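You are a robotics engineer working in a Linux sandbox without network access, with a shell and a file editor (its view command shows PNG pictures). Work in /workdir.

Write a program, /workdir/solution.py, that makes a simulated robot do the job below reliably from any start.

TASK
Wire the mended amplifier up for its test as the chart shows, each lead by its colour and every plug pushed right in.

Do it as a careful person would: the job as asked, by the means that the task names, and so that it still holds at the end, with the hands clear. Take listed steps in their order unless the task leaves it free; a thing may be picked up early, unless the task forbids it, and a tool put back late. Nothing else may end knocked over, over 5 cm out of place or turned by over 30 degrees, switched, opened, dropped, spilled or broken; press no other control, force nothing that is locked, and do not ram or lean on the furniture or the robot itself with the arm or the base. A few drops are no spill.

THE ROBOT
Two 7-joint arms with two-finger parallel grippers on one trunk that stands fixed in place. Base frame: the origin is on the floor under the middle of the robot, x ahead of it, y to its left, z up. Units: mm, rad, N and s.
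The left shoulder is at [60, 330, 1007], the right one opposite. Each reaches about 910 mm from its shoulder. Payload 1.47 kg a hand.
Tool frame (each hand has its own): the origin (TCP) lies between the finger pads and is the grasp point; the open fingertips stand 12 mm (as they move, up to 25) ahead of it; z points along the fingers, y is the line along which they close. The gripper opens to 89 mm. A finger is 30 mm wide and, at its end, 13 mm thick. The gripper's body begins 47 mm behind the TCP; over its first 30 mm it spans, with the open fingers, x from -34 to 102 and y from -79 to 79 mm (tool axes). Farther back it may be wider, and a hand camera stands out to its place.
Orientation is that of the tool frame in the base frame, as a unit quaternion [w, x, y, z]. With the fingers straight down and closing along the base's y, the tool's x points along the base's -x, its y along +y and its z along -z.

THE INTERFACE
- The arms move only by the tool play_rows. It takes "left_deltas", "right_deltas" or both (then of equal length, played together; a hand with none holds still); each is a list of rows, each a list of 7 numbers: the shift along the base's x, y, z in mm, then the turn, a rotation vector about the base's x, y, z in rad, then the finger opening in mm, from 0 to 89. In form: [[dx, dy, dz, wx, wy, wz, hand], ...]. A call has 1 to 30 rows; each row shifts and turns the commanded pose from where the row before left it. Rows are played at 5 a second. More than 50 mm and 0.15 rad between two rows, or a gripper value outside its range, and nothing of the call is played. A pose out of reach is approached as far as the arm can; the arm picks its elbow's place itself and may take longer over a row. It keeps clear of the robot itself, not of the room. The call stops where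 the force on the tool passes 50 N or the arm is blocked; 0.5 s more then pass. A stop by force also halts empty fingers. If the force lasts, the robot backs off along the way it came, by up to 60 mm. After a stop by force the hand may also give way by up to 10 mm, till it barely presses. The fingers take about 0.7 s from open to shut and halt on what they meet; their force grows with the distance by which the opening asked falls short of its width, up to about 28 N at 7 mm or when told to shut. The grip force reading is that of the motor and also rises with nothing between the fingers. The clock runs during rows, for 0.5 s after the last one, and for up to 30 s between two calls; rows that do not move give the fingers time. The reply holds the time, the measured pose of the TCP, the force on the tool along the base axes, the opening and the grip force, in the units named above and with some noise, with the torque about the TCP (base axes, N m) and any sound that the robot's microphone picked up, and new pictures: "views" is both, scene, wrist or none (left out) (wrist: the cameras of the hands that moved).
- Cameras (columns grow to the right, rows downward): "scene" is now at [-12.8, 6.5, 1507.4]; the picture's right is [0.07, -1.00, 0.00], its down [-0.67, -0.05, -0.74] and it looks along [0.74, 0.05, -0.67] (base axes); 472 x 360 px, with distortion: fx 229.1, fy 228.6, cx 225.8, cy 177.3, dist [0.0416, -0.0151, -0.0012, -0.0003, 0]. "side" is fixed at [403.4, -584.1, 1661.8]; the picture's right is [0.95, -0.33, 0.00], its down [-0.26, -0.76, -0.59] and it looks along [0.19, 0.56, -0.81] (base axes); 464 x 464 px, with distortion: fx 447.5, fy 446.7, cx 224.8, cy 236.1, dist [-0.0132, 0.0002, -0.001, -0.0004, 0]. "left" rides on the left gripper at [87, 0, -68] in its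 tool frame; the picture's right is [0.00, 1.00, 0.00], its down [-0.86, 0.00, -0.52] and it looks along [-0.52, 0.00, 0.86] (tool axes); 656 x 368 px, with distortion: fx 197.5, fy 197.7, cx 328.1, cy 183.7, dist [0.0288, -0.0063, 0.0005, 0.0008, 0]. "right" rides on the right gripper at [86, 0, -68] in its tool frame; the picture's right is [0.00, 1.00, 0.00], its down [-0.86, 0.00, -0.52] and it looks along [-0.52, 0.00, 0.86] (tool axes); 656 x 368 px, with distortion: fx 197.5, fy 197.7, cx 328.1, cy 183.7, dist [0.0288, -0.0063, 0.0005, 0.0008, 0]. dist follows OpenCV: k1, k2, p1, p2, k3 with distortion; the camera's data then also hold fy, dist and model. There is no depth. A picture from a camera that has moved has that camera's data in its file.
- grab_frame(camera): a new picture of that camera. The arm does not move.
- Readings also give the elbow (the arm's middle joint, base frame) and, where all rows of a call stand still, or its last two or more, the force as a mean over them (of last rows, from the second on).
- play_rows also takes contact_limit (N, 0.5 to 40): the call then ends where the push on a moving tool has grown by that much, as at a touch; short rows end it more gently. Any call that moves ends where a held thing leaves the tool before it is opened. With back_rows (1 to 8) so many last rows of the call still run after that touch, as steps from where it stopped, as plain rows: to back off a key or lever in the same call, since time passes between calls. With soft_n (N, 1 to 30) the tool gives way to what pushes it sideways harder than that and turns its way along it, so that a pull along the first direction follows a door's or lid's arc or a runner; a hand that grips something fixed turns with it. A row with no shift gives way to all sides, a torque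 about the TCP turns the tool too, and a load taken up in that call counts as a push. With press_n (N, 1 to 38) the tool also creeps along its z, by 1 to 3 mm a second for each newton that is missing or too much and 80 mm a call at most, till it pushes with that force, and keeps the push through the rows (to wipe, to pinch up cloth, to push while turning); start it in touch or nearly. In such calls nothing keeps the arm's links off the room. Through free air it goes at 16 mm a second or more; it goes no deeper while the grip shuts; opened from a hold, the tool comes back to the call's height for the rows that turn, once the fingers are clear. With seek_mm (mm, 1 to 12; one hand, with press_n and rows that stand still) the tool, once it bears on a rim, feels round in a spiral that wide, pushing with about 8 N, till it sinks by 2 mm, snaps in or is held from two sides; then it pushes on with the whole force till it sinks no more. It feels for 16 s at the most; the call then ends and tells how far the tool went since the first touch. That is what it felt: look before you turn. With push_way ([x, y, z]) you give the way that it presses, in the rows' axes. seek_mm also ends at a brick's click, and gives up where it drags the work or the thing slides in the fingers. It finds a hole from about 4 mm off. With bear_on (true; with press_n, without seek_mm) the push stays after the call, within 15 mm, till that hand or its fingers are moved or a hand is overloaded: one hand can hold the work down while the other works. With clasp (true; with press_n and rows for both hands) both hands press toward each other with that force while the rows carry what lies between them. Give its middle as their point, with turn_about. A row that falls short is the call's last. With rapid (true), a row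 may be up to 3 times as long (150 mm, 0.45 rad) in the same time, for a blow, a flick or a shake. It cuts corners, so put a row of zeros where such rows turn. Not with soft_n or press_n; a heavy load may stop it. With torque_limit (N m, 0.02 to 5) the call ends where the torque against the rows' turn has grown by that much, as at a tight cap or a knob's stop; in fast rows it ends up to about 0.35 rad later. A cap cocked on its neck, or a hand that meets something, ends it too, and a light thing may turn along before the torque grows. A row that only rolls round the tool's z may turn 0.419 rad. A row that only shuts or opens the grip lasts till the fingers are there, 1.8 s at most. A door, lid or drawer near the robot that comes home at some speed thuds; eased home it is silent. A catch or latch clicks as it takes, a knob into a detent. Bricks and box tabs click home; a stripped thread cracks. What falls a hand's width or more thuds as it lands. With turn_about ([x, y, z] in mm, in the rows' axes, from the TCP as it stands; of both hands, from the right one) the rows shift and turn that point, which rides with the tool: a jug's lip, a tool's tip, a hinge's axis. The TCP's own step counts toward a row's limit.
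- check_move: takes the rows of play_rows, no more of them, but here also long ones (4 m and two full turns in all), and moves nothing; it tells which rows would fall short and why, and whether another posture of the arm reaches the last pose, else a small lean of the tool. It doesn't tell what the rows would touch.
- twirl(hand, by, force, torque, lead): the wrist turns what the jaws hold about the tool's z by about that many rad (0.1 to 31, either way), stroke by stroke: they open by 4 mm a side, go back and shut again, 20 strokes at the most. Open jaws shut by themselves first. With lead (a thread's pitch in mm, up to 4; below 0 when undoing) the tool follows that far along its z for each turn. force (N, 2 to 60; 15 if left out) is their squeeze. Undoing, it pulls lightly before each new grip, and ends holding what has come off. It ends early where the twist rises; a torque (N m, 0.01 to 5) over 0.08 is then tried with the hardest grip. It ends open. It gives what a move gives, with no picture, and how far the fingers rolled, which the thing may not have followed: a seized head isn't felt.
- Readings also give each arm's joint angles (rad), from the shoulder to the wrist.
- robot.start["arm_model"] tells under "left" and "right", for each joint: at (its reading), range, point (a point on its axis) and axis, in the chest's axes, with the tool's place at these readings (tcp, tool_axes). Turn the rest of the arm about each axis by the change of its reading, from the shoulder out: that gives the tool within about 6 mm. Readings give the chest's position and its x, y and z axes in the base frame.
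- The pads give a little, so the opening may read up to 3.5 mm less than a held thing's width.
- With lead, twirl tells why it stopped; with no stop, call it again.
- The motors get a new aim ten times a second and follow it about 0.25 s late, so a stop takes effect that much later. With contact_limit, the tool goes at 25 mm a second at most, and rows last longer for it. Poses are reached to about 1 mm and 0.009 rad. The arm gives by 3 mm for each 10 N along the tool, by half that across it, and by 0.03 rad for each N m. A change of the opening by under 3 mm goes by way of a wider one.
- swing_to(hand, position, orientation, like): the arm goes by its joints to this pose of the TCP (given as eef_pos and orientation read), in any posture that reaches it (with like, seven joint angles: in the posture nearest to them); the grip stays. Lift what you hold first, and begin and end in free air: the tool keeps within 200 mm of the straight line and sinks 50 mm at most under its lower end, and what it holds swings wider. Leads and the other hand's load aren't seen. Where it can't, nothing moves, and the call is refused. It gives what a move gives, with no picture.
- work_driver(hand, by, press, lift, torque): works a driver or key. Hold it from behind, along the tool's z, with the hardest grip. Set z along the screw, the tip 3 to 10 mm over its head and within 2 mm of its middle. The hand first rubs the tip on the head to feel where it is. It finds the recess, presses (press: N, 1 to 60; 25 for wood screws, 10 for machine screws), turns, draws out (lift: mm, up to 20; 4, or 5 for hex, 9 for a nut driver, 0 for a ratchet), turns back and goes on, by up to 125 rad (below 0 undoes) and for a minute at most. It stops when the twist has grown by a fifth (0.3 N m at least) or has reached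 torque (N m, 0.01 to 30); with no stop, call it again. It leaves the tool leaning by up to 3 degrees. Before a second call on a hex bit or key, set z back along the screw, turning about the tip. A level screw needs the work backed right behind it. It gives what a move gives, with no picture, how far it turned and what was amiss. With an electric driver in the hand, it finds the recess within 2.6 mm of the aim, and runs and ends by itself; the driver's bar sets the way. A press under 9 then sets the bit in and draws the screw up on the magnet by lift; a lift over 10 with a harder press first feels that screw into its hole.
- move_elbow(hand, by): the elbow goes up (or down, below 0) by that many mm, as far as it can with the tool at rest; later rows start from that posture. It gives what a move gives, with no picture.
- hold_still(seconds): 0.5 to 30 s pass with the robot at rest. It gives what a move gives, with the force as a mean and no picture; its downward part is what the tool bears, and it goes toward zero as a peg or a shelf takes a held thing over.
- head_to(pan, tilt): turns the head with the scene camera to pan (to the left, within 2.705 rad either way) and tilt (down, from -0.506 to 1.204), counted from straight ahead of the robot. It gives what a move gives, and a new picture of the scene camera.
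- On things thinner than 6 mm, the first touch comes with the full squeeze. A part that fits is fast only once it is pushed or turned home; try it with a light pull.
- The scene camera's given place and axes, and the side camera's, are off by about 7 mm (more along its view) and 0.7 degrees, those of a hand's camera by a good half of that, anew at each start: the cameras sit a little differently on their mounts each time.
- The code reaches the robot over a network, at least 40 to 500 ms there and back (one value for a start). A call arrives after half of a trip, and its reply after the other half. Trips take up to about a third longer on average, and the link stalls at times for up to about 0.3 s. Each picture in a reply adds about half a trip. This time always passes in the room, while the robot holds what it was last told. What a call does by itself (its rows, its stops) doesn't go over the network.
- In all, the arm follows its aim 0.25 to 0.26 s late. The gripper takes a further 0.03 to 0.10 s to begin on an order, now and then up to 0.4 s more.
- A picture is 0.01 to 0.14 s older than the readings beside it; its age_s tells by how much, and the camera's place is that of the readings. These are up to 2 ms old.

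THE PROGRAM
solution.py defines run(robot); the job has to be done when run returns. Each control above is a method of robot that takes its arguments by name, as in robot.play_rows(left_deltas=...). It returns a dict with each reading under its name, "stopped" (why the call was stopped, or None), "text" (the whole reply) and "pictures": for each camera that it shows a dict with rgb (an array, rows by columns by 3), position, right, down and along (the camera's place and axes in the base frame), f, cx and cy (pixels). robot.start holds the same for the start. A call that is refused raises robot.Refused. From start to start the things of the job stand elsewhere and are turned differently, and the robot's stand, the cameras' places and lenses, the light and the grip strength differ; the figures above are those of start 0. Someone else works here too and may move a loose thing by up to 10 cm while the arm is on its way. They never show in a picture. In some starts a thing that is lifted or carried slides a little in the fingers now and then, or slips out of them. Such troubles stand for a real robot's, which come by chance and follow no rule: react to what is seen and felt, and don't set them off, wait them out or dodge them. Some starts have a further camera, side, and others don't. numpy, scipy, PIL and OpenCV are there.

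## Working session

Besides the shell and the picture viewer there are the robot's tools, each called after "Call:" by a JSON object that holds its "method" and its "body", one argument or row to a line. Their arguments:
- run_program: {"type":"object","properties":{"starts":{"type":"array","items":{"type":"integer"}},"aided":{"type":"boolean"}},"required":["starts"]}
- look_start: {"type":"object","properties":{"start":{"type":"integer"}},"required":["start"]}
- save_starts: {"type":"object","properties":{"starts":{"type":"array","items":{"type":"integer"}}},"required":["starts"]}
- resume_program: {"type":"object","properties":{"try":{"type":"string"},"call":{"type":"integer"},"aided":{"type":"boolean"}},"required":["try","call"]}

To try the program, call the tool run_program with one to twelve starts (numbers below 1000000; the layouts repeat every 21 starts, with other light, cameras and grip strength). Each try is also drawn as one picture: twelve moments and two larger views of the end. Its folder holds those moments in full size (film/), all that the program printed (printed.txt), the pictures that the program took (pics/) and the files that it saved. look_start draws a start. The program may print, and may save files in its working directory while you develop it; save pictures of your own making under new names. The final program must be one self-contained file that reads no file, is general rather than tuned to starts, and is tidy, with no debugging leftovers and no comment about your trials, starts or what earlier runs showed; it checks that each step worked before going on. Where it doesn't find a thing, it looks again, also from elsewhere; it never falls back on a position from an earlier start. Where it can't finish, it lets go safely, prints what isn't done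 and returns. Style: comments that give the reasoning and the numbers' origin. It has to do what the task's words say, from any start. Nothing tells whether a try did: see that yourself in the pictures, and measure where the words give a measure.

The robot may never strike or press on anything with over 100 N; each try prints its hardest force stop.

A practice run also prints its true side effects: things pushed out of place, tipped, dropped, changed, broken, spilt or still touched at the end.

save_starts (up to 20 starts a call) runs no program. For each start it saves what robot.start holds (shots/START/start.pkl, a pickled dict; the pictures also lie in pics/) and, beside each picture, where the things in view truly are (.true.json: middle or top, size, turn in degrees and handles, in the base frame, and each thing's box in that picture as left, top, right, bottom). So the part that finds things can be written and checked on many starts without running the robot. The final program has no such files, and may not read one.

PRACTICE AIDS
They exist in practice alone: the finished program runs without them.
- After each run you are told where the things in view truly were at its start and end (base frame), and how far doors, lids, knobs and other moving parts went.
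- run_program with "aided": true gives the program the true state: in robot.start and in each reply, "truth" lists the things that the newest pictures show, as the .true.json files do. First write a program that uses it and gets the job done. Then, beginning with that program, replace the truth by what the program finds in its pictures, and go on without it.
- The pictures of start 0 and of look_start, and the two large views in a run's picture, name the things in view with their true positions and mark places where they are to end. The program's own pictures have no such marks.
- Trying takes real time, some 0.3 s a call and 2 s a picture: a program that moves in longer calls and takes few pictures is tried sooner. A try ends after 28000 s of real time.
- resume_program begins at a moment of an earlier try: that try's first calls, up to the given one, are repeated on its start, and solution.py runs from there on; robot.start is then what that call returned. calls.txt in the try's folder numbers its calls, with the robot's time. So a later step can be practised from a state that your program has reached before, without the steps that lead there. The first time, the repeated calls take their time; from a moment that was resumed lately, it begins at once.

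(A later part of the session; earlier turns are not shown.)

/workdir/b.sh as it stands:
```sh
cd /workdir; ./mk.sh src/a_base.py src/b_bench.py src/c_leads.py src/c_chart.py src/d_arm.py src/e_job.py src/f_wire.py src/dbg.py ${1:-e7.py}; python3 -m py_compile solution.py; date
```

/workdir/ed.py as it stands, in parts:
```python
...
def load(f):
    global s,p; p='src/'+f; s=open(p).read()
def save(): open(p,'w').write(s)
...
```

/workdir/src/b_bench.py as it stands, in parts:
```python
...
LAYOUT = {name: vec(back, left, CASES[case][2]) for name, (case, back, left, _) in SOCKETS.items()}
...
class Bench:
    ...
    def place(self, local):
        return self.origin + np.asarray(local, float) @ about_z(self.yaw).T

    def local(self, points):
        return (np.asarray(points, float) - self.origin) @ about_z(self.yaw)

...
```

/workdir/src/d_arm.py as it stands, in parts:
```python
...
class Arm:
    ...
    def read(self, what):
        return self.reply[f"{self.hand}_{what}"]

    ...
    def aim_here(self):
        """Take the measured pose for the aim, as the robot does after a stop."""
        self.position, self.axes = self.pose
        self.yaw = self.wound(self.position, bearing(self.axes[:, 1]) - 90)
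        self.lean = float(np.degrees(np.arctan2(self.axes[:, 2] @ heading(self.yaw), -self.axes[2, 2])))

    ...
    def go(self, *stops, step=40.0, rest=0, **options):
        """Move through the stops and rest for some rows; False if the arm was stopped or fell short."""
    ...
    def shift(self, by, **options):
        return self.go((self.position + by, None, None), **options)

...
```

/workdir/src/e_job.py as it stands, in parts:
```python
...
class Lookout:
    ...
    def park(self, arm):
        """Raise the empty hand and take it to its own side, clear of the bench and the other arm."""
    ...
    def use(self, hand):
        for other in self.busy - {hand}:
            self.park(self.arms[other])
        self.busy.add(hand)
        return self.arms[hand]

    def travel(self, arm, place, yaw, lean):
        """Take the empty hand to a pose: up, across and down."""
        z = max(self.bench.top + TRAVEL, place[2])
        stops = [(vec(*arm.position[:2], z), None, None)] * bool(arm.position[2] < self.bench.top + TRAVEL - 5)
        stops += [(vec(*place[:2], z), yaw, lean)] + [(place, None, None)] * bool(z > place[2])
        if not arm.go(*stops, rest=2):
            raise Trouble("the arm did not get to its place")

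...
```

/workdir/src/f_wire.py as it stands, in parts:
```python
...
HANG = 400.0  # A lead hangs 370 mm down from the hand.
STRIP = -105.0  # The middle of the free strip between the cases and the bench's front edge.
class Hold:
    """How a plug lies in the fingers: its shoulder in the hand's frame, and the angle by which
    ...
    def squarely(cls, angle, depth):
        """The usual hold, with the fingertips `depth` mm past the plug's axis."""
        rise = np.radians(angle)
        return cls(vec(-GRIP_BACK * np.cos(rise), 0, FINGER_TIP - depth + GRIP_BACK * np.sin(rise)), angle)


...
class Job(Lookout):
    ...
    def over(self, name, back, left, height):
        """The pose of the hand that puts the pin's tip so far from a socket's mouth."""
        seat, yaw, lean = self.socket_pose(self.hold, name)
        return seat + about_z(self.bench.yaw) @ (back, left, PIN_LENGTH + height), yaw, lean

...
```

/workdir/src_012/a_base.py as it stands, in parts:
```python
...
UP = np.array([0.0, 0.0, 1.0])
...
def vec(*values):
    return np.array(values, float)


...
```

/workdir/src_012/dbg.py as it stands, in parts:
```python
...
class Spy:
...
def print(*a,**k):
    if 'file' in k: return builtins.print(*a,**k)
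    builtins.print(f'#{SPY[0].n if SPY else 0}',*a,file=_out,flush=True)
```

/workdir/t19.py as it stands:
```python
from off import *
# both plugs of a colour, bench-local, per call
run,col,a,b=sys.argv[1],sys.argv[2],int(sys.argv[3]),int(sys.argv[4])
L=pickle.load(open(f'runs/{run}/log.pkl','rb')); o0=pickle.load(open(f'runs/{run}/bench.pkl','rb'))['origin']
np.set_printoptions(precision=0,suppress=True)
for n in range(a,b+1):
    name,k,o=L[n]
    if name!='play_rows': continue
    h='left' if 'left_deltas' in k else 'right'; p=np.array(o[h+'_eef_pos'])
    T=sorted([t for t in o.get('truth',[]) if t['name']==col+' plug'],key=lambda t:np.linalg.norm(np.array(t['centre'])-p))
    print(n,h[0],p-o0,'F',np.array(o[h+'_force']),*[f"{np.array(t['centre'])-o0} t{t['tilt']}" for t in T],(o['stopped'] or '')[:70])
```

```bash
cd /workdir && python3 t19.py 014_start4 black 185 192 | cut -c1-150; python3 t19.py 014_start4 yellow 242 256 | cut -c1-150| head -12
```

```text
185 r [ -16. -444.   27.] F [-0.  0. -1.] [ -33. -437.    6.] t90 [ -13. -390.    6.] t90 
186 r [-105. -151.  400.] F [ 0. -1.  0.] [-101. -150.  372.] t42 [-37. -69.  97.] t19 
187 r [-196.  125.  399.] F [ 0.  0. -1.] [-192.  125.  372.] t42 [-135.   53.   89.] t10 
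188 r [-196.  125.  399.] F [-1.  0.  0.] [-192.  125.  372.] t42 [-164.  130.   81.] t9 
189 r [-196.   34.  240.] F [-0. -1. -0.] [-193.   35.  212.] t42 [-148.  105.    7.] t73 
190 r [-161.   -4.  149.] F [ 1.  0. -1.] [-140.   -4.  131.] t1 [-149.  106.    7.] t74 
191 r [-151.  -95.  125.] F [-0.  0.  0.] [-130.  -95.  107.] t1 [-151.  103.    7.] t74 
192 r [-151. -134.  125.] F [ 0. -0. -0.] [-130. -134.  107.] t1 [-148.   93.    7.] t74 
242 l [-131.   33.  117.] F [-0. -0.  0.] [-142.    2.    6.] t90 [-90.  -0.   6.] t90 
244 l [-41.  30. 117.] F [ 0. -0.  0.] [-90.  -0.   6.] t90 [-142.    2.    6.] t90 
246 l [-91. -16.  41.] F [ 1. -0.  0.] [-90.  -0.   6.] t90 [-142.    2.    6.] t90 
247 l [-89. -16.  27.] F [0. 0. 0.] [-90.  -0.   6.] t90 [-142.    2.    6.] t90 stopped in row 9 (left hand): the force on the tool changed by as muc
248 l [-89. -16.  27.] F [1. 0. 0.] [-88.  -1.   6.] t90 [-142.    2.    6.] t90 
249 l [-104.  113.  398.] F [-0.  0. -1.] [-98. 113. 372.] t42 [-25.  33. 101.] t15 
250 l [-195.  215.  398.] F [ 0.  1. -0.] [-189.  215.  373.] t42 [-191.  292.   99.] t23 
251 l [-195.  215.  398.] F [ 0. -0. -1.] [-189.  215.  373.] t42 [-135.  213.   85.] t3 
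252 l [-196.  124.  240.] F [ 0.  0. -0.] [-191.  125.  214.] t42 [-121.  196.    7.] t73 
253 l [-161.   26.  148.] F [ 0. -0. -0.] [-140.   26.  133.] t1 [-120.  194.    6.] t87 
254 l [-152.   -6.  123.] F [ 1.  0. -1.] [-131.   -6.  108.] t1 [-120.  193.    6.] t90 
255 l [-151.  -45.  124.] F [1. 0. 1.] [-130.  -45.  109.] t1 [-122.  182.    6.] t90 
```

```bash
cd /workdir && sed -n '137,143p' runs/014_start4/calls.log | sed 's/q=\[[^]]*\]//' | cut -c1-260; grep -h ">>" runs/01[234]*/calls.log | sed 's/.*>> //; s/[0-9.]\+/N/g' | grep -v "contact" | sort | uniq -c | sort -rn | cut -c1-260 | head -30
```

```text
#137 play_ cont=5 t=312.9 l n=9 p=[693.8 65. 821.6] F=[ 0.5 -0.6 0.4] w=11.4  >> ["stopped in row 6 (left hand): contact's line, as far along as th"]
#138 play_ pres=12 seek=6 push=[0, 0, -1] t=317.7 l n=2 p=[693. 64.5 810.8] F=[-0.3 -0.2 -0.3] w=11.4  >> ['the left tool went since the first touch: [-1.0, -0.5, -5.1]', 'stopped in row 2 (left hand): it sank and bears again, or is held from two sides; the co
#139 play_ t=319.6 l n=6 p=[692.5 64.5 809.6] F=[-2.1 -0.3 2.8] w=11.4  >> ['the left wrist leant on something, up to 23 N', 'heard: snap']
#140 play_ t=321.0 l n=5 p=[692.5 64.6 809.6] F=[ 1. -2. -1.] w=11.4  >> ['the left wrist leant on something, up to 56 N', 'hardest press of base, trunk or arm so far: 55 N', 'stops so far: 1', 'stopped in row 4 (left hand): the arm was blocked (hand on someth
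#141 play_ t=322.3 l n=3 p=[692.5 64.6 809.6] F=[-0.8 -0.8 -0.7] w=11.4  >> ['the left wrist leant on something, up to 26 N', 'hardest press of base, trunk or arm so far: 55 N', 'stops so far: 1']
#142 play_ t=323.5 l n=2 p=[692.5 64.9 809.8] F=[0.5 0.8 0.5] w=17.5  >> ['the left wrist leant on something, up to 21 N', 'hardest press of base, trunk or arm so far: 55 N', 'stops so far: 1']
#143 play_ t=324.9 l n=4 p=[648. 65.4 817.2] F=[-0.6 0. 1.2] w=17.5  >> ['the left wrist leant on something, up to 19 N', 'hardest press of base, trunk or arm so far: 55 N', 'stops so far: 1']
    868 ['stops so far: N']
    286 ['hardest press of base, trunk or arm so far: N N', 'stops so far: N']
    187 ['stops so far: N, the hardest at N N']
    109 ['heard: snap']
     11 ['the left tool went since the first touch: [-N, N, -N]', 'heard: snap', 'stopped in row N (left hand): it sank and bears again, or is held from two sides; the commanded pose is now the measured one']
     10 ['heard: snap', 'stops so far: N']
      9 ['the left tool went since the first touch: [-N, -N, -N]', 'heard: snap', 'stopped in row N (left hand): it sank and bears again, or is held from two sides; the commanded pose is now the measured one']
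      9 ['heard: snap', 'hardest press of base, trunk or arm so far: N N', 'stops so far: N']
      7 ['the right tool went since the first touch: [-N, N, -N]', 'heard: snap', 'stopped in row N (right hand): it sank and bears again, or is held from two sides; the commanded pose is now the measured one']
      7 ['the left tool went since the first touch: [-N, -N, -N]', 'stopped in row N (left hand): it sank and bears again, or is held from two sides; the commanded pose is now the measured one']
      3 ['the right tool went since the first touch: [-N, -N, -N]', 'stopped in row N (right hand): it sank and bears again, or is held from two sides; the commanded pose is now the measured one']
      3 ['the right tool went since the first touch: [-N, -N, -N]', 'heard: snap', 'stopped in row N (right hand): it sank and bears again, or is held from two sides; the commanded pose is now the measured one']
      3 ['the left wrist leant on something, up to N N', 'hardest press of base, trunk or arm so far: N N', 'stops so far: N']
      3 ['the left tool went since the first touch: [-N, N, -N]', 'stopped in row N (left hand): it sank and bears again, or is held from two sides; the commanded pose is now the measured one']
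      3 ['left hand out of reach, approached as far as the arm can: row N (row N: the arm is stretched; short by N mm and N rad)']
      3 ['heard: pop']
      2 ['the right tool went since the first touch: [-N, N, -N]', 'stops so far: N', 'stopped in row N (right hand): it sank and bears again, or is held from two sides; the commanded pose is now the measured one']
      2 ['the right tool went since the first touch: [-N, -N, -N]', 'hardest press of base, trunk or arm so far: N N', 'stops so far: N', 'stopped in row N (right hand): it sank and bears again, or is held from two sides; the commanded pose is now the measured
      2 ['the left tool went since the first touch: [-N, N, -N]', 'heard: snap', 'hardest press of base, trunk or arm so far: N N', 'stops so far: N', 'stopped in row N (left hand): it sank and bears again, or is held from two sides; the commanded pose is now 
      2 ['stops so far: N, the hardest at N N', 'stopped in row N (left hand): the force on the tool passed its limit at N N (the readings are from after the stop); the commanded pose is now the me']
      2 ["left hand out of reach, approached as far as the arm can: row N (row N: the arm would meet the robot's body; short by N mm and N rad)"]
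      1 ['the right tool went since the first touch: [N, N, -N]', 'heard: snap', 'stopped in row N (right hand): it sank and bears again, or is held from two sides; the commanded pose is now the measured one']
      1 ['the right tool went since the first touch: [N, -N, -N]', 'heard: snap', 'stopped in row N (right hand): it sank and bears again, or is held from two sides; the commanded pose is now the measured one']
      1 ['the right tool went since the first touch: [-N, N, -N]', 'stopped in row N (right hand): it sank and bears again, or is held from two sides; the commanded pose is now the measured one']
      1 ['the left wrist leant on something, up to N N', 'heard: snap']
      1 ['the left wrist leant on something, up to N N', 'hardest press of base, trunk or arm so far: N N', 'stops so far: N', 'stopped in row N (left hand): the arm was blocked (hand on something outside); the commanded pose is now the measured one']
      1 ['the left tool went since the first touch: [N, N, -N]', 'stopped in row N (left hand): it sank and bears again, or is held from two sides; the commanded pose is now the measured one']
      1 ['the left tool went since the first touch: [N, N, -N]', 'heard: snap', 'stops so far: N', 'stopped in row N (left hand): it sank and bears again, or is held from two sides; the commanded pose is now the measured one']
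      1 ['the left tool went since the first touch: [N, N, -N]', 'heard: snap', 'stopped in row N (left hand): it sank and bears again, or is held from two sides; the commanded pose is now the measured one']
      1 ['the left tool went since the first touch: [N, -N, -N]', 'stopped in row N (left hand): it sank and bears again, or is held from two sides; the commanded pose is now the measured one']
```

```bash
cd /workdir && grep -c "leant" runs/0*/calls.log | grep -v ":0"; grep -h "leant\|passed its limit\|would meet" runs/01[1234]*/calls.log | cut -c1-230; for r in runs/014_start4 runs/014_start6; do ls $r; tail -5 $r/printed.txt | cut -c1-200; done
```

```text
runs/014_start4/calls.log:5
#277 play_ t=593.2 l n=4 p=[490.5 345. 940.1] F=[-0.1 0.2 1. ] w=17.8 q=[-1.3 1.2 1.2 2.9 -0.2 -1.6 -1.2] >> ["left hand out of reach, approached as far as the arm can: row 3 (row 3: the arm would meet the robot's body; short by 2
#340 play_ t=724.4 l n=4 p=[492.7 318.2 926.7] F=[-0.8 0.6 1. ] w=17.6 q=[-1.2 1.6 1.3 2.9 -0.1 -1.7 -1.5] >> ["left hand out of reach, approached as far as the arm can: row 3 (row 3: the arm would meet the robot's body; short by 
#646 play_ t=1205.5 l n=18 p=[753.2 371.9 780. ] F=[-0.7 -0.3 2.7] w=21.7 q=[ 0.2 1.1 -0.5 1.1 0.6 1.1 1.7] >> ['stops so far: 1, the hardest at 50 N', 'stopped in row 18 (left hand): the force on the tool passed its limit at 50 N
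#819 play_ t=1505.7 l n=18 p=[751.6 373.1 779.4] F=[0.1 0.4 0.6] w=22.3 q=[ 0.2 1.1 -0.5 1.1 0.6 1.1 1.6] >> ['stops so far: 2, the hardest at 50 N', 'stopped in row 18 (left hand): the force on the tool passed its limit at 50 N (
#139 play_ t=319.6 l n=6 p=[692.5 64.5 809.6] F=[-2.1 -0.3 2.8] w=11.4 q=[-1.7 -1.7 2. 1.8 0.8 -0.5 0.9] >> ['the left wrist leant on something, up to 23 N', 'heard: snap']
#140 play_ t=321.0 l n=5 p=[692.5 64.6 809.6] F=[ 1. -2. -1.] w=11.4 q=[-1.7 -1.7 2. 1.8 0.8 -0.5 0.9] >> ['the left wrist leant on something, up to 56 N', 'hardest press of base, trunk or arm so far: 55 N', 'stops so far: 1', 'st
#141 play_ t=322.3 l n=3 p=[692.5 64.6 809.6] F=[-0.8 -0.8 -0.7] w=11.4 q=[-1.7 -1.7 2. 1.8 0.8 -0.5 0.9] >> ['the left wrist leant on something, up to 26 N', 'hardest press of base, trunk or arm so far: 55 N', 'stops so far: 1']
#142 play_ t=323.5 l n=2 p=[692.5 64.9 809.8] F=[0.5 0.8 0.5] w=17.5 q=[-1.7 -1.7 2. 1.8 0.8 -0.5 0.9] >> ['the left wrist leant on something, up to 21 N', 'hardest press of base, trunk or arm so far: 55 N', 'stops so far: 1']
#143 play_ t=324.9 l n=4 p=[648. 65.4 817.2] F=[-0.6 0. 1.2] w=17.5 q=[-1.5 -1.7 2.1 2. 0.8 -0.6 0.9] >> ['the left wrist leant on something, up to 19 N', 'hardest press of base, trunk or arm so far: 55 N', 'stops so far: 1']
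bench.pkl
calls.log
calls.txt
film
film.png
log.pkl
notes.txt
pics
printed.txt
solution.py
bench.pkl
calls.log
calls.txt
film
film.png
log.pkl
notes.txt
pics
printed.txt
solution.py
```

```bash
cd /workdir && ls *.py | tr '\n' ' '; cat off.py | head -40; python3 - <<'E'
import pickle
L=pickle.load(open('/workdir/runs/014_start4/log.pkl','rb'))
print(L[0][2]['arm_model']['left'])
print(L[139][2]['text'])
E
```

```text
dev.py e1.py e2.py e3.py e4.py e5.py e6.py e7.py e8.py ed.py geo.py hist.py kin.py last.py off.py pics.py res.py seat.py show.py solution.py t1.py t10.py t11.py t12.py t13.py t14.py t15.py t16.py t17.py t18.py t19.py t2.py t3.py t4.py t5.py t6.py t7.py t8.py t9.py tr.py zoom.py import pickle,sys,os,glob,json
import numpy as np,cv2
np.set_printoptions(precision=2,suppress=True,linewidth=200)
def source(*fs):
    g={}
    exec(''.join(open('/workdir/src/'+f+'.py').read() for f in fs),g); return g
def views(run,g):
    out=[]
    for d in pickle.load(open(f'/workdir/runs/{run}/views.pkl','rb')):
        v=g['View'].__new__(g['View']); v.__dict__.update(d); out.append(v)
    return out
def survey(run,g):
    vs=views(run,g); b=g['Bench'](); b.recognise(vs[0].mount(np.zeros(6)))
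    for v in vs: b.sight(v,14); b.adjust()
    for v in vs: v.mount(b.mounts[v.hand])
    return b,vs
def montage(name,ims,cols,rgb=True):
    ims=[np.dstack([i]*3) if i.ndim==2 else i for i in ims]
    H=max(i.shape[0] for i in ims);W=max(i.shape[1] for i in ims)
    ims=[cv2.copyMakeBorder(i,0,H-i.shape[0]+2,0,W-i.shape[1]+2,0) for i in ims]
    while len(ims)%cols: ims.append(np.zeros_like(ims[0]))
    m=np.vstack([np.hstack(ims[i:i+cols]) for i in range(0,len(ims),cols)])
    cv2.imwrite('/workdir/v/'+name+'.png',m[:,:,::-1] if rgb else m)
def six(g):
    S=pickle.load(open('/workdir/survey6.pkl','rb')); out={}
    for s,(bd,vd) in S.items():
        b=g['Bench'](); b.__dict__.update(bd); vs=[]
        for d in vd:
            v=g['View'].__new__(g['View']); v.__dict__.update(d); vs.append(v)
        tr=pickle.load(open(f'/workdir/runs/006_start{s}/log.pkl','rb'))[0][2]['truth']
        out[s]=(b,vs,tr)
    return out
def replay(run,g,nsurvey=8):
    """bench and {call number: (view, truth, kind)} from a Spy log"""
    from scipy.spatial.transform import Rotation as Ro
    L=pickle.load(open(f'/workdir/runs/{run}/log.pkl','rb')); prev=L[0][2]; out={}; b=g['Bench']()
    for n,(name,k,o) in enumerate(L):
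        if 'left_eef_pos' in o: prev=o
        if name=='grab_frame' and k['camera'] in ('left','right'):
            h=k['camera']; w,x,y,z=prev[h+'_orientation']
{'at': [0.91735, -0.62762, -0.49864, 2.12564, -0.28379, 1.58406, -2.64208], 'range': [[-3.05433, 3.05433], [-2.02458, 2.05949], [-3.05433, 3.05433], [-0.05236, 3.15905], [-3.05433, 3.05433], [-1.65806, 3.10669], [-3.05433, 3.05433]], 'point': [[60.0, 330.0, 0.0], [60.0, 330.0, 0.0], [-44.6, 466.6, 237.1], [-2.0, 452.3, 264.2], [308.4, 308.0, 342.7], [308.4, 308.0, 342.7], [375.0, 271.6, 245.6]], 'axis': [[0.0, 0.0, -1.0], [0.794, 0.6079, 0.0], [0.357, -0.4663, -0.8094], [0.462, 0.8412, -0.2809], [-0.8781, 0.4782, -0.0121], [0.4783, 0.8782, -0.0008], [0.0015, 0.0002, 1.0]], 'slides': [False, False, False, False, False, False, False], 'tcp': [374.8, 271.6, 95.8], 'tool_axes': [[-1.0, -0.0007, 0.0015], [-0.0007, 1.0, -0.0002], [-0.0015, -0.0002, -1.0]]}
time_s: 319.6
left_eef_pos: [692.5, 64.5, 809.6]
left_orientation: [-0.007, 0.742, 0.008, 0.67]
left_force: [-2.1, -0.3, 2.8]
left_mean force: [-2.38, -0.51, 2.92]
left_wrist_torque: [0.03, 0.0, 0.01]
left_grip_width: 11.4
left_grasp_force: 28.0
left_joint angles: [-1.663, -1.716, 2.037, 1.847, 0.827, -0.517, 0.918]
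left_elbow: [133.0, 50.6, 940.8]
right_eef_pos: [349.5, -460.1, 1060.3]
right_orientation: [0.0, 0.978, -0.207, -0.001]
right_force: [0.3, 1.1, 0.7]
right_mean force: [-0.08, 0.08, 0.13]
right_wrist_torque: [0.03, -0.02, 0.02]
right_grip_width: 88.9
right_grasp_force: 0.2
right_joint angles: [-0.028, -0.578, -0.293, 2.274, -0.161, 1.431, 0.164]
right_elbow: [-57.4, -341.9, 1280.0]
left joints allow a turn about the tool's z of: [5.061, -3.142]
the left wrist leant on something, up to 23 N
chest position: [-0.7, -0.1, 1006.9]
chest axes: [[1.0, 0.0, 0.0007], [0.0, 1.0, 0.0], [-0.0007, 0.0, 1.0]]
head pan, tilt: [0.108, 0.841]
heard: snap
```

```bash
cd /workdir && sed -n '/#12[0-9]/p' runs/014_start4/notes.txt | cut -c1-140; cat > t20.py <<'E'
from off import *
from scipy.spatial.transform import Rotation as Ro
np.set_printoptions(precision=1,suppress=True)
rows=[]
for run in sys.argv[1:]:
    run=run.split('/')[-1]
    L=pickle.load(open(f'runs/{run}/log.pkl','rb')); b=pickle.load(open(f'runs/{run}/bench.pkl','rb'))['origin']
    last=None
    for n,(name,k,o) in enumerate(L):
        if name!='play_rows': continue
        h='left' if 'left_deltas' in k else 'right'; p=np.array(o[h+'_eef_pos']); w,x,y,z=o[h+'_orientation']; R=Ro.from_quat([x,y,z,w]).as_matrix(); q=o[h+'_joint angles']
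        wr=p+R@[-76*np.cos(q[6]),-76*np.sin(q[6]),-247]; l=wr-b
        d=np.hypot(max(-175-l[0],0),max(l[2],0))
        r=(d,run,n,h[0],l,p-b,np.degrees(np.arcsin(-R[2,2])),np.array(q),np.array(o[h+'_elbow']),'leant' in o['text'])
        if last and last[1]==run and n-last[2]<12 and d<100 and last[0]<100:
            if d<last[0]: rows[-1]=last=r
        elif d<100: rows.append(r); last=r
rows.sort(key=lambda r:r[0])
for r in rows[:int(os.environ.get('N',22))]: print(f'{r[0]:.0f}',*r[1:6],f'{r[6]:.1f} q5-7',r[7][4:],'el',r[8].round(),r[9])
E
python3 t20.py runs/01[234]_*
```

```text
#121    measured (530,301,749.1 y-91 d-3 s0.95) low 0.9
#124    take: short 0.3 past 5.3 width 11.4 shoulder [-20.6   0.   24.9] angle 8.1
#124    trail at [-140.  125.    0.]
72 014_start4 141 l [-230.     8.8   46.6] [ 21.7 -45.8  67.5] 5.8 q5-7 [ 0.8 -0.5  0.9] el [133.  51. 941.] True
100 013_start3 292 l [-274.3  256.9   11.1] [-23.4 236.1  69.4] 3.3 q5-7 [ 0.2 -1.5  0.3] el [ 331.  233. 1088.] False
```

```bash
cd /workdir && cat > t21.py <<'E'
from off import *
import re
from scipy.spatial.transform import Rotation as Ro
np.set_printoptions(precision=1,suppress=True)
rows=[]
for run in sys.argv[1:]:
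    run=run.split('/')[-1]
    L=pickle.load(open(f'runs/{run}/log.pkl','rb')); b=pickle.load(open(f'runs/{run}/bench.pkl','rb'))['origin']
    for l in open(f'runs/{run}/notes.txt'):
        m=re.match(r'#(\d+) +push:',l)
        if not m: continue
        n=int(m[1]); name,k,o=L[n]
        h='left' if 'left_deltas' in k else 'right'; p=np.array(o[h+'_eef_pos']); w,x,y,z=o[h+'_orientation']; R=Ro.from_quat([x,y,z,w]).as_matrix(); q=o[h+'_joint angles']
        wr=p+R@[-76*np.cos(q[6]),-76*np.sin(q[6]),-247]; l=wr-b
        d=np.hypot(max(-175-l[0],0),max(l[2],0))
        rows.append((d,run,n,h[0],l.round(),(p-b).round(),np.degrees(np.arcsin(-R[2,2])),np.array(q),np.array(o[h+'_elbow']),round(b[0]),round(b[1])))
rows.sort(key=lambda r:r[0])
for r in [r for r in rows if r[5][0]>0][:14]+[r for r in rows if r[5][0]<0][:6]: print(f'{r[0]:.0f}',*r[1:6],f'{r[6]:.1f} q',r[7],'el',r[8].round(),r[9:])
print(len(rows), np.percentile([r[0] for r in rows],[0,10,50,90]))
E
python3 t21.py runs/01[234]_*
```

```text
72 014_start4 141 l [-230.    9.   47.] [ 22. -46.  68.] 5.8 q [-1.7 -1.7  2.   1.8  0.8 -0.5  0.9] el [133.  51. 941.] (671, 110)
102 013_start4 92 l [-226.   28.   88.] [ 20. -45.  61.] 3.4 q [-1.5 -2.   1.8  1.9  0.3 -0.4  1.7] el [103.  72. 865.] (671, 110)
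116 013_start3 116 l [-224.   23.  106.] [ 22. -45.  62.] 4.5 q [-1.5 -2.   1.7  1.9  0.1 -0.3  1.9] el [ 97.  64. 878.] (670, 59)
123 013_start4 100 l [-216.   31.  116.] [ 27. -45.  68.] 9.6 q [-1.6 -1.8  1.8  2.   0.2 -0.5  1.7] el [123.  54. 922.] (671, 110)
135 012_start5 99 l [-226.  -10.  124.] [ 21. -45.  61.] 0.0 q [ 0.4  1.   0.4  1.7 -2.6  1.4  2.6] el [ 312.  212. 1114.] (671, 9)
146 013_start6 118 l [-220.   -2.  139.] [ 24. -44.  63.] 3.5 q [ 0.3  1.   0.5  1.7 -2.6  1.3  2.5] el [ 320.  230. 1116.] (669, 9)
149 013_start3 169 r [-222.   44.  142.] [24. 15. 66.] 1.8 q [ 0.6  1.   0.1  1.5 -2.4  1.2  2.7] el [ 279. -162. 1119.] (670, 59)
155 012_start0 98 l [-220.   -4.  148.] [ 22. -45.  66.] 5.4 q [ 0.3  1.   0.6  1.7 -2.5  1.3  2.5] el [ 315.  231. 1122.] (670, 9)
155 013_start4 166 r [-213.   59.  150.] [26. 14. 64.] 5.8 q [ 0.7  1.1  0.1  1.3 -2.2  1.1  2.5] el [ 272. -138. 1091.] (671, 110)
159 014_start6 111 l [-212.    7.  155.] [ 25. -44.  66.] 7.5 q [ 0.2  1.   0.6  1.7 -2.6  1.3  2.4] el [ 322.  248. 1121.] (669, 9)
160 013_start1 91 l [-215.    0.  154.] [ 23. -45.  66.] 6.8 q [ 0.3  1.   0.5  1.7 -2.5  1.3  2.5] el [ 312.  231. 1123.] (669, 9)
160 014_start3 347 l [-214.    4.  155.] [ 23. -44.  65.] 7.5 q [ 0.   1.   0.7  1.8 -2.7  1.3  2.5] el [ 324.  285. 1133.] (670, 59)
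160 012_start13 97 l [-215.   -2.  155.] [ 24. -46.  66.] 6.6 q [ 0.3  1.   0.5  1.7 -2.5  1.2  2.5] el [ 312.  228. 1130.] (670, 10)
161 013_start1 42 l [-219.   58.  155.] [23. 45. 64.] 4.0 q [ 0.6  0.8 -0.1  1.9 -2.4  1.1  2.9] el [ 262.  181. 1169.] (669, 9)
100 013_start3 292 l [-274.  257.   11.] [-23. 236.  69.] 3.3 q [ 0.4  1.1 -0.3  2.1  0.2 -1.5  0.3] el [ 331.  233. 1088.] (670, 59)
102 013_start4 272 l [-276.  207.   17.] [-24. 235.  69.] 4.1 q [-0.4  1.1  0.4  2.1 -0.2 -1.5 -0.4] el [ 325.  437. 1083.] (671, 110)
104 012_start2 259 l [-267.  295.   49.] [-16. 236.  70.] 6.3 q [ 1.   1.4 -0.8  2.2  0.5 -1.2  0.9] el [ 245.   97. 1027.] (669, 9)
105 013_start4 335 l [-277.  194.   23.] [-23. 205.  70.] 6.3 q [-0.1  1.1  0.2  2.2 -0.  -1.5 -0.2] el [ 340.  357. 1106.] (671, 110)
106 013_start1 221 l [-266.  298.   55.] [-16. 236.  72.] 5.5 q [ 1.1  1.5 -0.9  2.2  0.5 -1.2  1. ] el [227.  88. 999.] (669, 9)
106 014_start4 432 l [-277.  200.   30.] [-22. 205.  71.] 7.9 q [-0.   1.   0.1  2.2  0.  -1.5 -0.1] el [ 337.  334. 1120.] (671, 110)
204 [ 72.1 115.5 169.3 198.3]
```

```bash
cd /workdir && sed -n '123,134p' runs/014_start4/calls.log | sed 's/F=\[[^]]*\]//; s/>>.*//; s/t=[0-9.]*//' | cut -c1-130; grep -n "trail at\|push:" runs/014_start3/notes.txt | grep -B1 "#347"; sed -n '328,338p' runs/014_start3/calls.log | sed 's/F=\[[^]]*\]//; s/>>.*//; s/t=[0-9.]*//' | cut -c1-130; cat kin.py | head -50
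```

```text
#123 play_ con t=277.4 l n=9 p=[530.1 309.5 769.2]  w=21.7 q=[ 0.1 0.3 -0.1 2.2 0.3 0.6 1.3] 
#124 play_  l n=2 p=[530. 309.6 769.3]  w=11.4 q=[ 0.1 0.3 -0.1 2.2 0.3 0.6 1.3]
#125 play_  l n=30 p=[ 486.9 235.9 1141.9]  w=11.4 q=[ 0.1 -0.6 0.1 2.4 -0.1 0.7 0.3]
#126 play_  l n=20 p=[ 487.2 236.2 1141.9]  w=11.4 q=[ 0.1 -0.6 0.1 2.4 -0.1 0.7 0.3]
#127 play_  l n=8 p=[485.1 145.5 982.1]  w=11.4 q=[-0.1 -0.4 0.6 2.6 -0.4 0.3 0.8]
#128 play_  l n=6 p=[511.7 45.5 891.6]  w=11.4 q=[-1. -1.5 1.9 2.6 0.4 -0.4 1.4]
#129 play_  l n=2 p=[521. 15.5 865.9]  w=11.4 q=[-1. -1.6 1.9 2.4 0.4 -0.3 1.4]
#130 play_  l n=3 p=[520.9 -24.7 866.8]  w=11.4 q=[-1. -1.7 2. 2.2 1. -0.2 0.9]
#131 play_  l n=7 p=[598.1 66.1 830. ]  w=11.4 q=[-1.4 -1.5 2.1 2.2 0.8 -0.6 0.9]
#132 play_  l n=9 p=[681.1 65.1 829.6]  w=11.4 q=[-1.7 -1.5 2.1 2. 0.7 -0.6 0.9]
#133 play_ con t=306.3 l n=14 p=[681.7 65.2 824.5]  w=11.4 q=[-1.7 -1.6 2.1 1.9 0.7 -0.6 0.9] 
#134 play_ con t=308.3 l n=7 p=[707.2 66.1 825. ]  w=11.4 q=[-1.7 -1.6 2.1 1.9 0.7 -0.6 0.9]
130:#330    trail at [-150.  125.    0.]
133:#347    push: snap True proud 0.0 F 1.4 w 11.7 [-3.   3.2  8.8] -0.0* [-5.9  4.2 15.8] -0.1*
#328 play_  l n=9 p=[569.5 208.4 781.8]  w=22.0 q=[0.1 0.4 0.1 2.1 0.2 0.6 1.9] 
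#329 play_ con t=660.7 l n=9 p=[573. 208.5 769.1]  w=22.0 q=[0.1 0.5 0.1 2.1 0.2 0.6 1.9] 
#330 play_  l n=2 p=[573.5 208.7 769.2]  w=11.7 q=[0.1 0.5 0.1 2.1 0.2 0.6 1.9] 
#331 play_  l n=30 p=[ 496.1 190.2 1142. ]  w=11.7 q=[ 0.1 -0.5 0.2 2.3 -0.2 0.7 0.5] 
#332 play_  l n=1 p=[ 473.6 184.7 1140.5]  w=11.7 q=[ 0.2 -0.6 0.2 2.4 -0.2 0.7 0.5] 
#333 play_  l n=20 p=[ 473.8 184.6 1141.8]  w=11.7 q=[ 0.2 -0.6 0.2 2.4 -0.2 0.7 0.5] 
#334 play_  l n=8 p=[471.5 94.2 980.9]  w=11.7 q=[-0.1 -0.4 0.7 2.6 -0.4 0.3 1. ] 
#335 play_  l n=6 p=[509.1 -6.3 891. ]  w=11.7 q=[ 0. 0.6 1. 2.4 -2.3 1.5 2.5] 
#336 play_  l n=2 p=[518.3 -36.5 866.6]  w=11.7 q=[ 0.1 0.7 0.9 2.2 -2.3 1.6 2.5] 
#337 play_  l n=3 p=[519.4 -76.8 868.4]  w=11.7 q=[ 0.2 0.8 0.9 2.1 -2.3 1.6 2.4] 
#338 play_  l n=7 p=[598.3 13.2 829.9]  w=11.7 q=[ 0. 0.8 0.8 2.2 -2.5 1.5 2.5] 
import numpy as np,pickle
from scipy.spatial.transform import Rotation as Ro
st=pickle.load(open('/workdir/shots/0/start.pkl','rb')); M=st['arm_model']; CH=np.array([0,0,1007.])
def rot(a,t):
    K=np.array([[0,-a[2],a[1]],[a[2],0,-a[0]],[-a[1],a[0],0]]); return np.eye(3)+np.sin(t)*K+(1-np.cos(t))*K@K
MM={h:{k:np.array(v,float) for k,v in M[h].items()} for h in ('left','right')}
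LO,HI=MM['left']['range'].T
def fk(h,q):
    m=MM[h]; R=np.eye(3); t=CH.copy(); P=[];A=[]
    for i in range(7):
        a=m['axis'][i]/np.linalg.norm(m['axis'][i]); p=m['point'][i]
        P.append(R@p+t);A.append(R@a)
        Q=rot(a,q[i]-m['at'][i]); t=t+R@(p-Q@p); R=R@Q
    p=R@m['tcp']+t; P=np.array(P);A=np.array(A)
    J=np.vstack([np.cross(A,p-P).T/1000,A.T])
    return p,R@m['tool_axes'].T,J,P
def track(h,q,p,R,w=np.ones(7),lam=1e-3,it=6,null=None):
    q=q.copy()
    for _ in range(it):
        p0,R0,J,_=fk(h,q); e=np.r_[(p-p0)/1000,Ro.from_matrix(R@R0.T).as_rotvec()]
        ww=w.copy()
        for k in range(3):
            Jw=J*ww; dq=ww*(Jw.T@np.linalg.solve(Jw@Jw.T+lam**2*np.eye(6),e))
            bad=((q+dq<LO)|(q+dq>HI))&(ww>0)
            if not bad.any(): break
            ww[bad]=0
        dq*=min(1,0.3/max(np.abs(dq).max(),1e-9)); q=np.clip(q+dq,LO,HI)
    return q
```

```bash
cd /workdir && cat > e9.py <<'E'
def run(robot):
    robot=Spy(robot); job=Job(robot); b=job.bench
    b.origin=vec(671,110,742)
    def show(tag,arm):
        q=np.array(arm.read('joint angles')); p,R=arm.pose
        print(tag,q,'wrist',b.local(p+R@[-76*np.cos(q[6]),-76*np.sin(q[6]),-247]),'elbow',np.array(arm.read('elbow')),'tcp',b.local(p))
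    try:
        job.hold=Hold.squarely(8,0)
        arm=job.use('left'); job.park(arm)
        for name,spot,hand in (('amplifier SPK+',125,'left'),('amplifier V+',215,'left'),('amplifier GND',185,'left'),('amplifier V+',-65,'left'),('amplifier SPK+',125,'right')):
            arm=job.use(hand); arm.grip=12.0
            job.travel(arm,vec(530,309 if hand=='left' else 100,900),-91,8)
            side=np.sign(spot-LAYOUT[name][1]); above=vec(-185,spot,0)
            arm.go((b.place((-140,spot+70,260)),180,-15),(b.place((STRIP,spot+70,HANG)),None,-40),(b.place(above+HANG*UP),None,None),step=25)
            arm.go((b.place(above+(0,0,HANG-50)),None,None),(b.place(above+(0,-side*90,240)),None,None),step=25)
            arm.go((b.place((-160,LAYOUT[name][1]-side*20,150)),None,-82),step=25)
            arm.go((b.place((-150,spot-side*220,125)),None,None),(b.place((-150,spot-side*260,125)),None,None),step=25)
            arm.go(job.over(name,-95,0,45),step=25); show(name,arm)
            for _ in range(4):
                q=arm.read('joint angles')
                if abs(q[6])>1.5: break
                arm.reply=robot.move_elbow(hand=hand,by=-60); arm.aim_here(); show('  lowered',arm)
            arm.go(job.over(name,-95,0,20),job.over(name,0,0,20),step=10,rest=10); show('  at socket',arm)
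            arm.shift(30*UP+vec(-150,0,0),step=25)
            job.park(arm)
    except Exception:
        import traceback; print('CRASH',traceback.format_exc())
    finally:
        robot.save()
E
bash b.sh e9.py
```

```text
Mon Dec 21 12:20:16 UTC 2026
```

Call:
{"method": "run_program", "body": {
  "starts": [4],
  "aided": true
}}

```text
start 4: the program ran to its end; ended at 160 s after 61 calls; force stops 0; side effects: none; picture: runs/015_start4/film.png
truly, at the start (base frame, mm): red test lead middle [530.0, 77.0, 745.0]; red plug middle [583.0, 173.0, 748.0], turned 165.0 degrees; red plug middle [533.0, 187.0, 748.0], turned 165.0 degrees; black test lead middle [747.0, -345.0, 745.0]; black plug middle [658.0, -280.0, 748.0], turned -113.0 degrees; black plug middle [638.0, -328.0, 748.0], turned -113.0 degrees; yellow test lead middle [550.0, 4.0, 745.0]; yellow plug middle [581.0, 110.0, 748.0], turned 177.0 degrees; yellow plug middle [529.0, 112.0, 748.0], turned 177.0 degrees; green test lead middle [805.0, 443.0, 745.0]; green plug middle [695.0, 457.0, 748.0], turned -83.0 degrees; green plug middle [701.0, 405.0, 748.0], turned -83.0 degrees; blue test lead middle [559.0, 397.0, 745.0]; blue plug middle [529.0, 291.0, 748.0], turned -3.0 degrees; blue plug middle [580.0, 288.0, 748.0], turned -3.0 degrees; white test lead middle [776.0, 641.0, 745.0]
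truly, at the end (base frame, mm): red test lead middle [530.0, 77.0, 745.0]; red plug middle [583.0, 173.0, 748.0], turned 165.0 degrees; red plug middle [533.0, 187.0, 748.0], turned 165.0 degrees; black test lead middle [747.0, -345.0, 745.0]; black plug middle [658.0, -280.0, 748.0], turned -113.0 degrees; black plug middle [638.0, -328.0, 748.0], turned -113.0 degrees; yellow test lead middle [550.0, 4.0, 745.0]; yellow plug middle [581.0, 110.0, 748.0], turned 177.0 degrees; yellow plug middle [529.0, 112.0, 748.0], turned 177.0 degrees; green test lead middle [805.0, 443.0, 745.0]; green plug middle [695.0, 457.0, 748.0], turned -83.0 degrees; green plug middle [701.0, 405.0, 748.0], turned -83.0 degrees; blue test lead middle [559.0, 397.0, 745.0]; blue plug middle [529.0, 291.0, 748.0], turned -3.0 degrees; blue plug middle [580.0, 288.0, 748.0], turned -3.0 degrees; white test lead middle [776.0, 641.0, 745.0]
```

```bash
cd /workdir && cat runs/015_start4/notes.txt | sed 's/ \+/ /g' | cut -c1-170; grep -c leant runs/015_start4/calls.log; grep move_ runs/015_start4/calls.log | cut -c1-260 | head -4
```

```text
#8 amplifier SPK+ [-1.5 -1.2 2.2 2.2 0.8 -0.8 0.6] wrist [-327.2 -2.1 98.1] elbow [ 87.4 39.2 1070.3] tcp [-74.1 -46.4 125.7]
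#9 lowered [-1.4 -1.4 2. 2.3 0.6 -0.6 1. ] wrist [-323.9 18.6 119.5] elbow [ 47.5 33.4 1020.8] tcp [-73.8 -46.3 125.9]
#10 lowered [-1.3 -1.7 1.8 2.4 0.2 -0.5 1.6] wrist [-317.9 30.3 161.9] elbow [ 21. 39.2 960.9] tcp [-73.6 -46. 126. ]
#11 at socket [-1.6 -1.8 1.8 2. 0.2 -0.5 1.6] wrist [-226.3 32.3 135.3] elbow [109.8 45. 937.8] tcp [ 18.2 -44. 100.7]
#20 amplifier V+ [-1.6 -1.4 2.1 2.5 0.5 -0.9 1.1] wrist [-324.2 114.3 126.2] elbow [ 103.5 36.5 1043.6] tcp [-74.8 46.7 126.3]
#21 lowered [-1.4 -1.6 1.9 2.5 0.3 -0.8 1.5] wrist [-320.4 122.7 153.2] elbow [ 70.9 34.8 979.9] tcp [-74.8 46.8 127. ]
#22 lowered [-1.4 -1.8 1.8 2.5 0. -0.8 1.9] wrist [-316.3 120. 182.4] elbow [ 53.6 45. 917.3] tcp [-74.9 46.5 126.7]
#23 at socket [-1.7 -1.8 1.8 2.1 0.2 -0.7 1.6] wrist [-224.1 120.4 136.1] elbow [148.6 57.5 933.7] tcp [20.2 44.5 99.3]
#32 amplifier GND [-1.4 -1.5 2. 2.5 0.4 -0.7 1.3] wrist [-324.9 87.8 139.2] elbow [ 61.8 31.6 1001.2] tcp [-77.2 15.4 125.9]
#33 lowered [-1.3 -1.8 1.8 2.5 0.1 -0.7 1.7] wrist [-319.9 90.3 173.2] elbow [ 39.5 39.8 937.5] tcp [-77. 15.7 126.1]
#34 at socket [-1.6 -1.8 1.8 2.1 0.1 -0.6 1.7] wrist [-221.5 88.9 142.6] elbow [132.4 52.7 925.8] tcp [ 22.2 14. 100.1]
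#43 amplifier V+ [-0.3 0.5 0.8 2.5 -2.7 1.3 2.7] wrist [-310.4 75.6 227.3] elbow [ 229.1 350.6 1250.4] tcp [-75.1 44.6 125.1]
#44 at socket [-0.3 0.7 0.7 2.1 -2.8 1.2 2.6] wrist [-215.4 82.7 199.7] elbow [ 283.3 360. 1201.3] tcp [ 20.3 45.2 100.6]
#53 amplifier SPK+ [ 0.9 1.1 0.1 1.6 1.1 -1.2 -0.5] wrist [-327.7 -81.6 92.4] elbow [ 224.2 -103.6 1103.5] tcp [-73.7 -46.8 125.4]
#54 lowered [ 0.4 1.3 0.8 1.5 0.6 -1.6 -0.9] wrist [-324.7 -105.9 114.3] elbow [ 307.7 -173.7 1046.5] tcp [-73.5 -46.3 126.3]
#55 lowered [ 0.3 1.5 1.1 1.5 0.4 -1.6 -1.1] wrist [-322.9 -114.1 126.2] elbow [ 322.8 -191.4 1010.6] tcp [-73.6 -46. 126.1]
#56 lowered [ 0.3 1.5 1.1 1.5 0.4 -1.6 -1.1] wrist [-323.1 -114.2 125.9] elbow [ 322.8 -191.4 1010.6] tcp [-73.9 -45.8 125.9]
#57 lowered [ 0.3 1.5 1.1 1.5 0.4 -1.6 -1.1] wrist [-323.1 -114.2 125.9] elbow [ 322.8 -191.4 1010.6] tcp [-73.9 -45.8 125.9]
#58 at socket [ 0.5 1.6 1. 1. 0.3 -1.3 -1.1] wrist [-230.5 -113.5 103.5] elbow [ 305.3 -160.3 973.3] tcp [ 18.9 -46. 100.5]
#61 real time 112
0
#9 move_ hand=left by=-60 t=26.2 l n=0 p=[597.2 63.7 867.9] F=[ 0.4 0.5 -0.1] w=11.5 q=[-1.4 -1.4 2. 2.3 0.6 -0.6 1. ]
#10 move_ hand=left by=-60 t=27.7 l n=0 p=[597.4 64. 868. ] F=[-0.2 0.3 -0.6] w=11.5 q=[-1.3 -1.7 1.8 2.4 0.2 -0.5 1.6]
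#21 move_ hand=left by=-60 t=56.4 l n=0 p=[596.2 156.8 869. ] F=[-0.3 0. -1. ] w=11.5 q=[-1.4 -1.6 1.9 2.5 0.3 -0.8 1.5]
#22 move_ hand=left by=-60 t=57.6 l n=0 p=[596.1 156.5 868.7] F=[ 0.3 -0.5 0.1] w=11.5 q=[-1.4 -1.8 1.8 2.5 0. -0.8 1.9]
```

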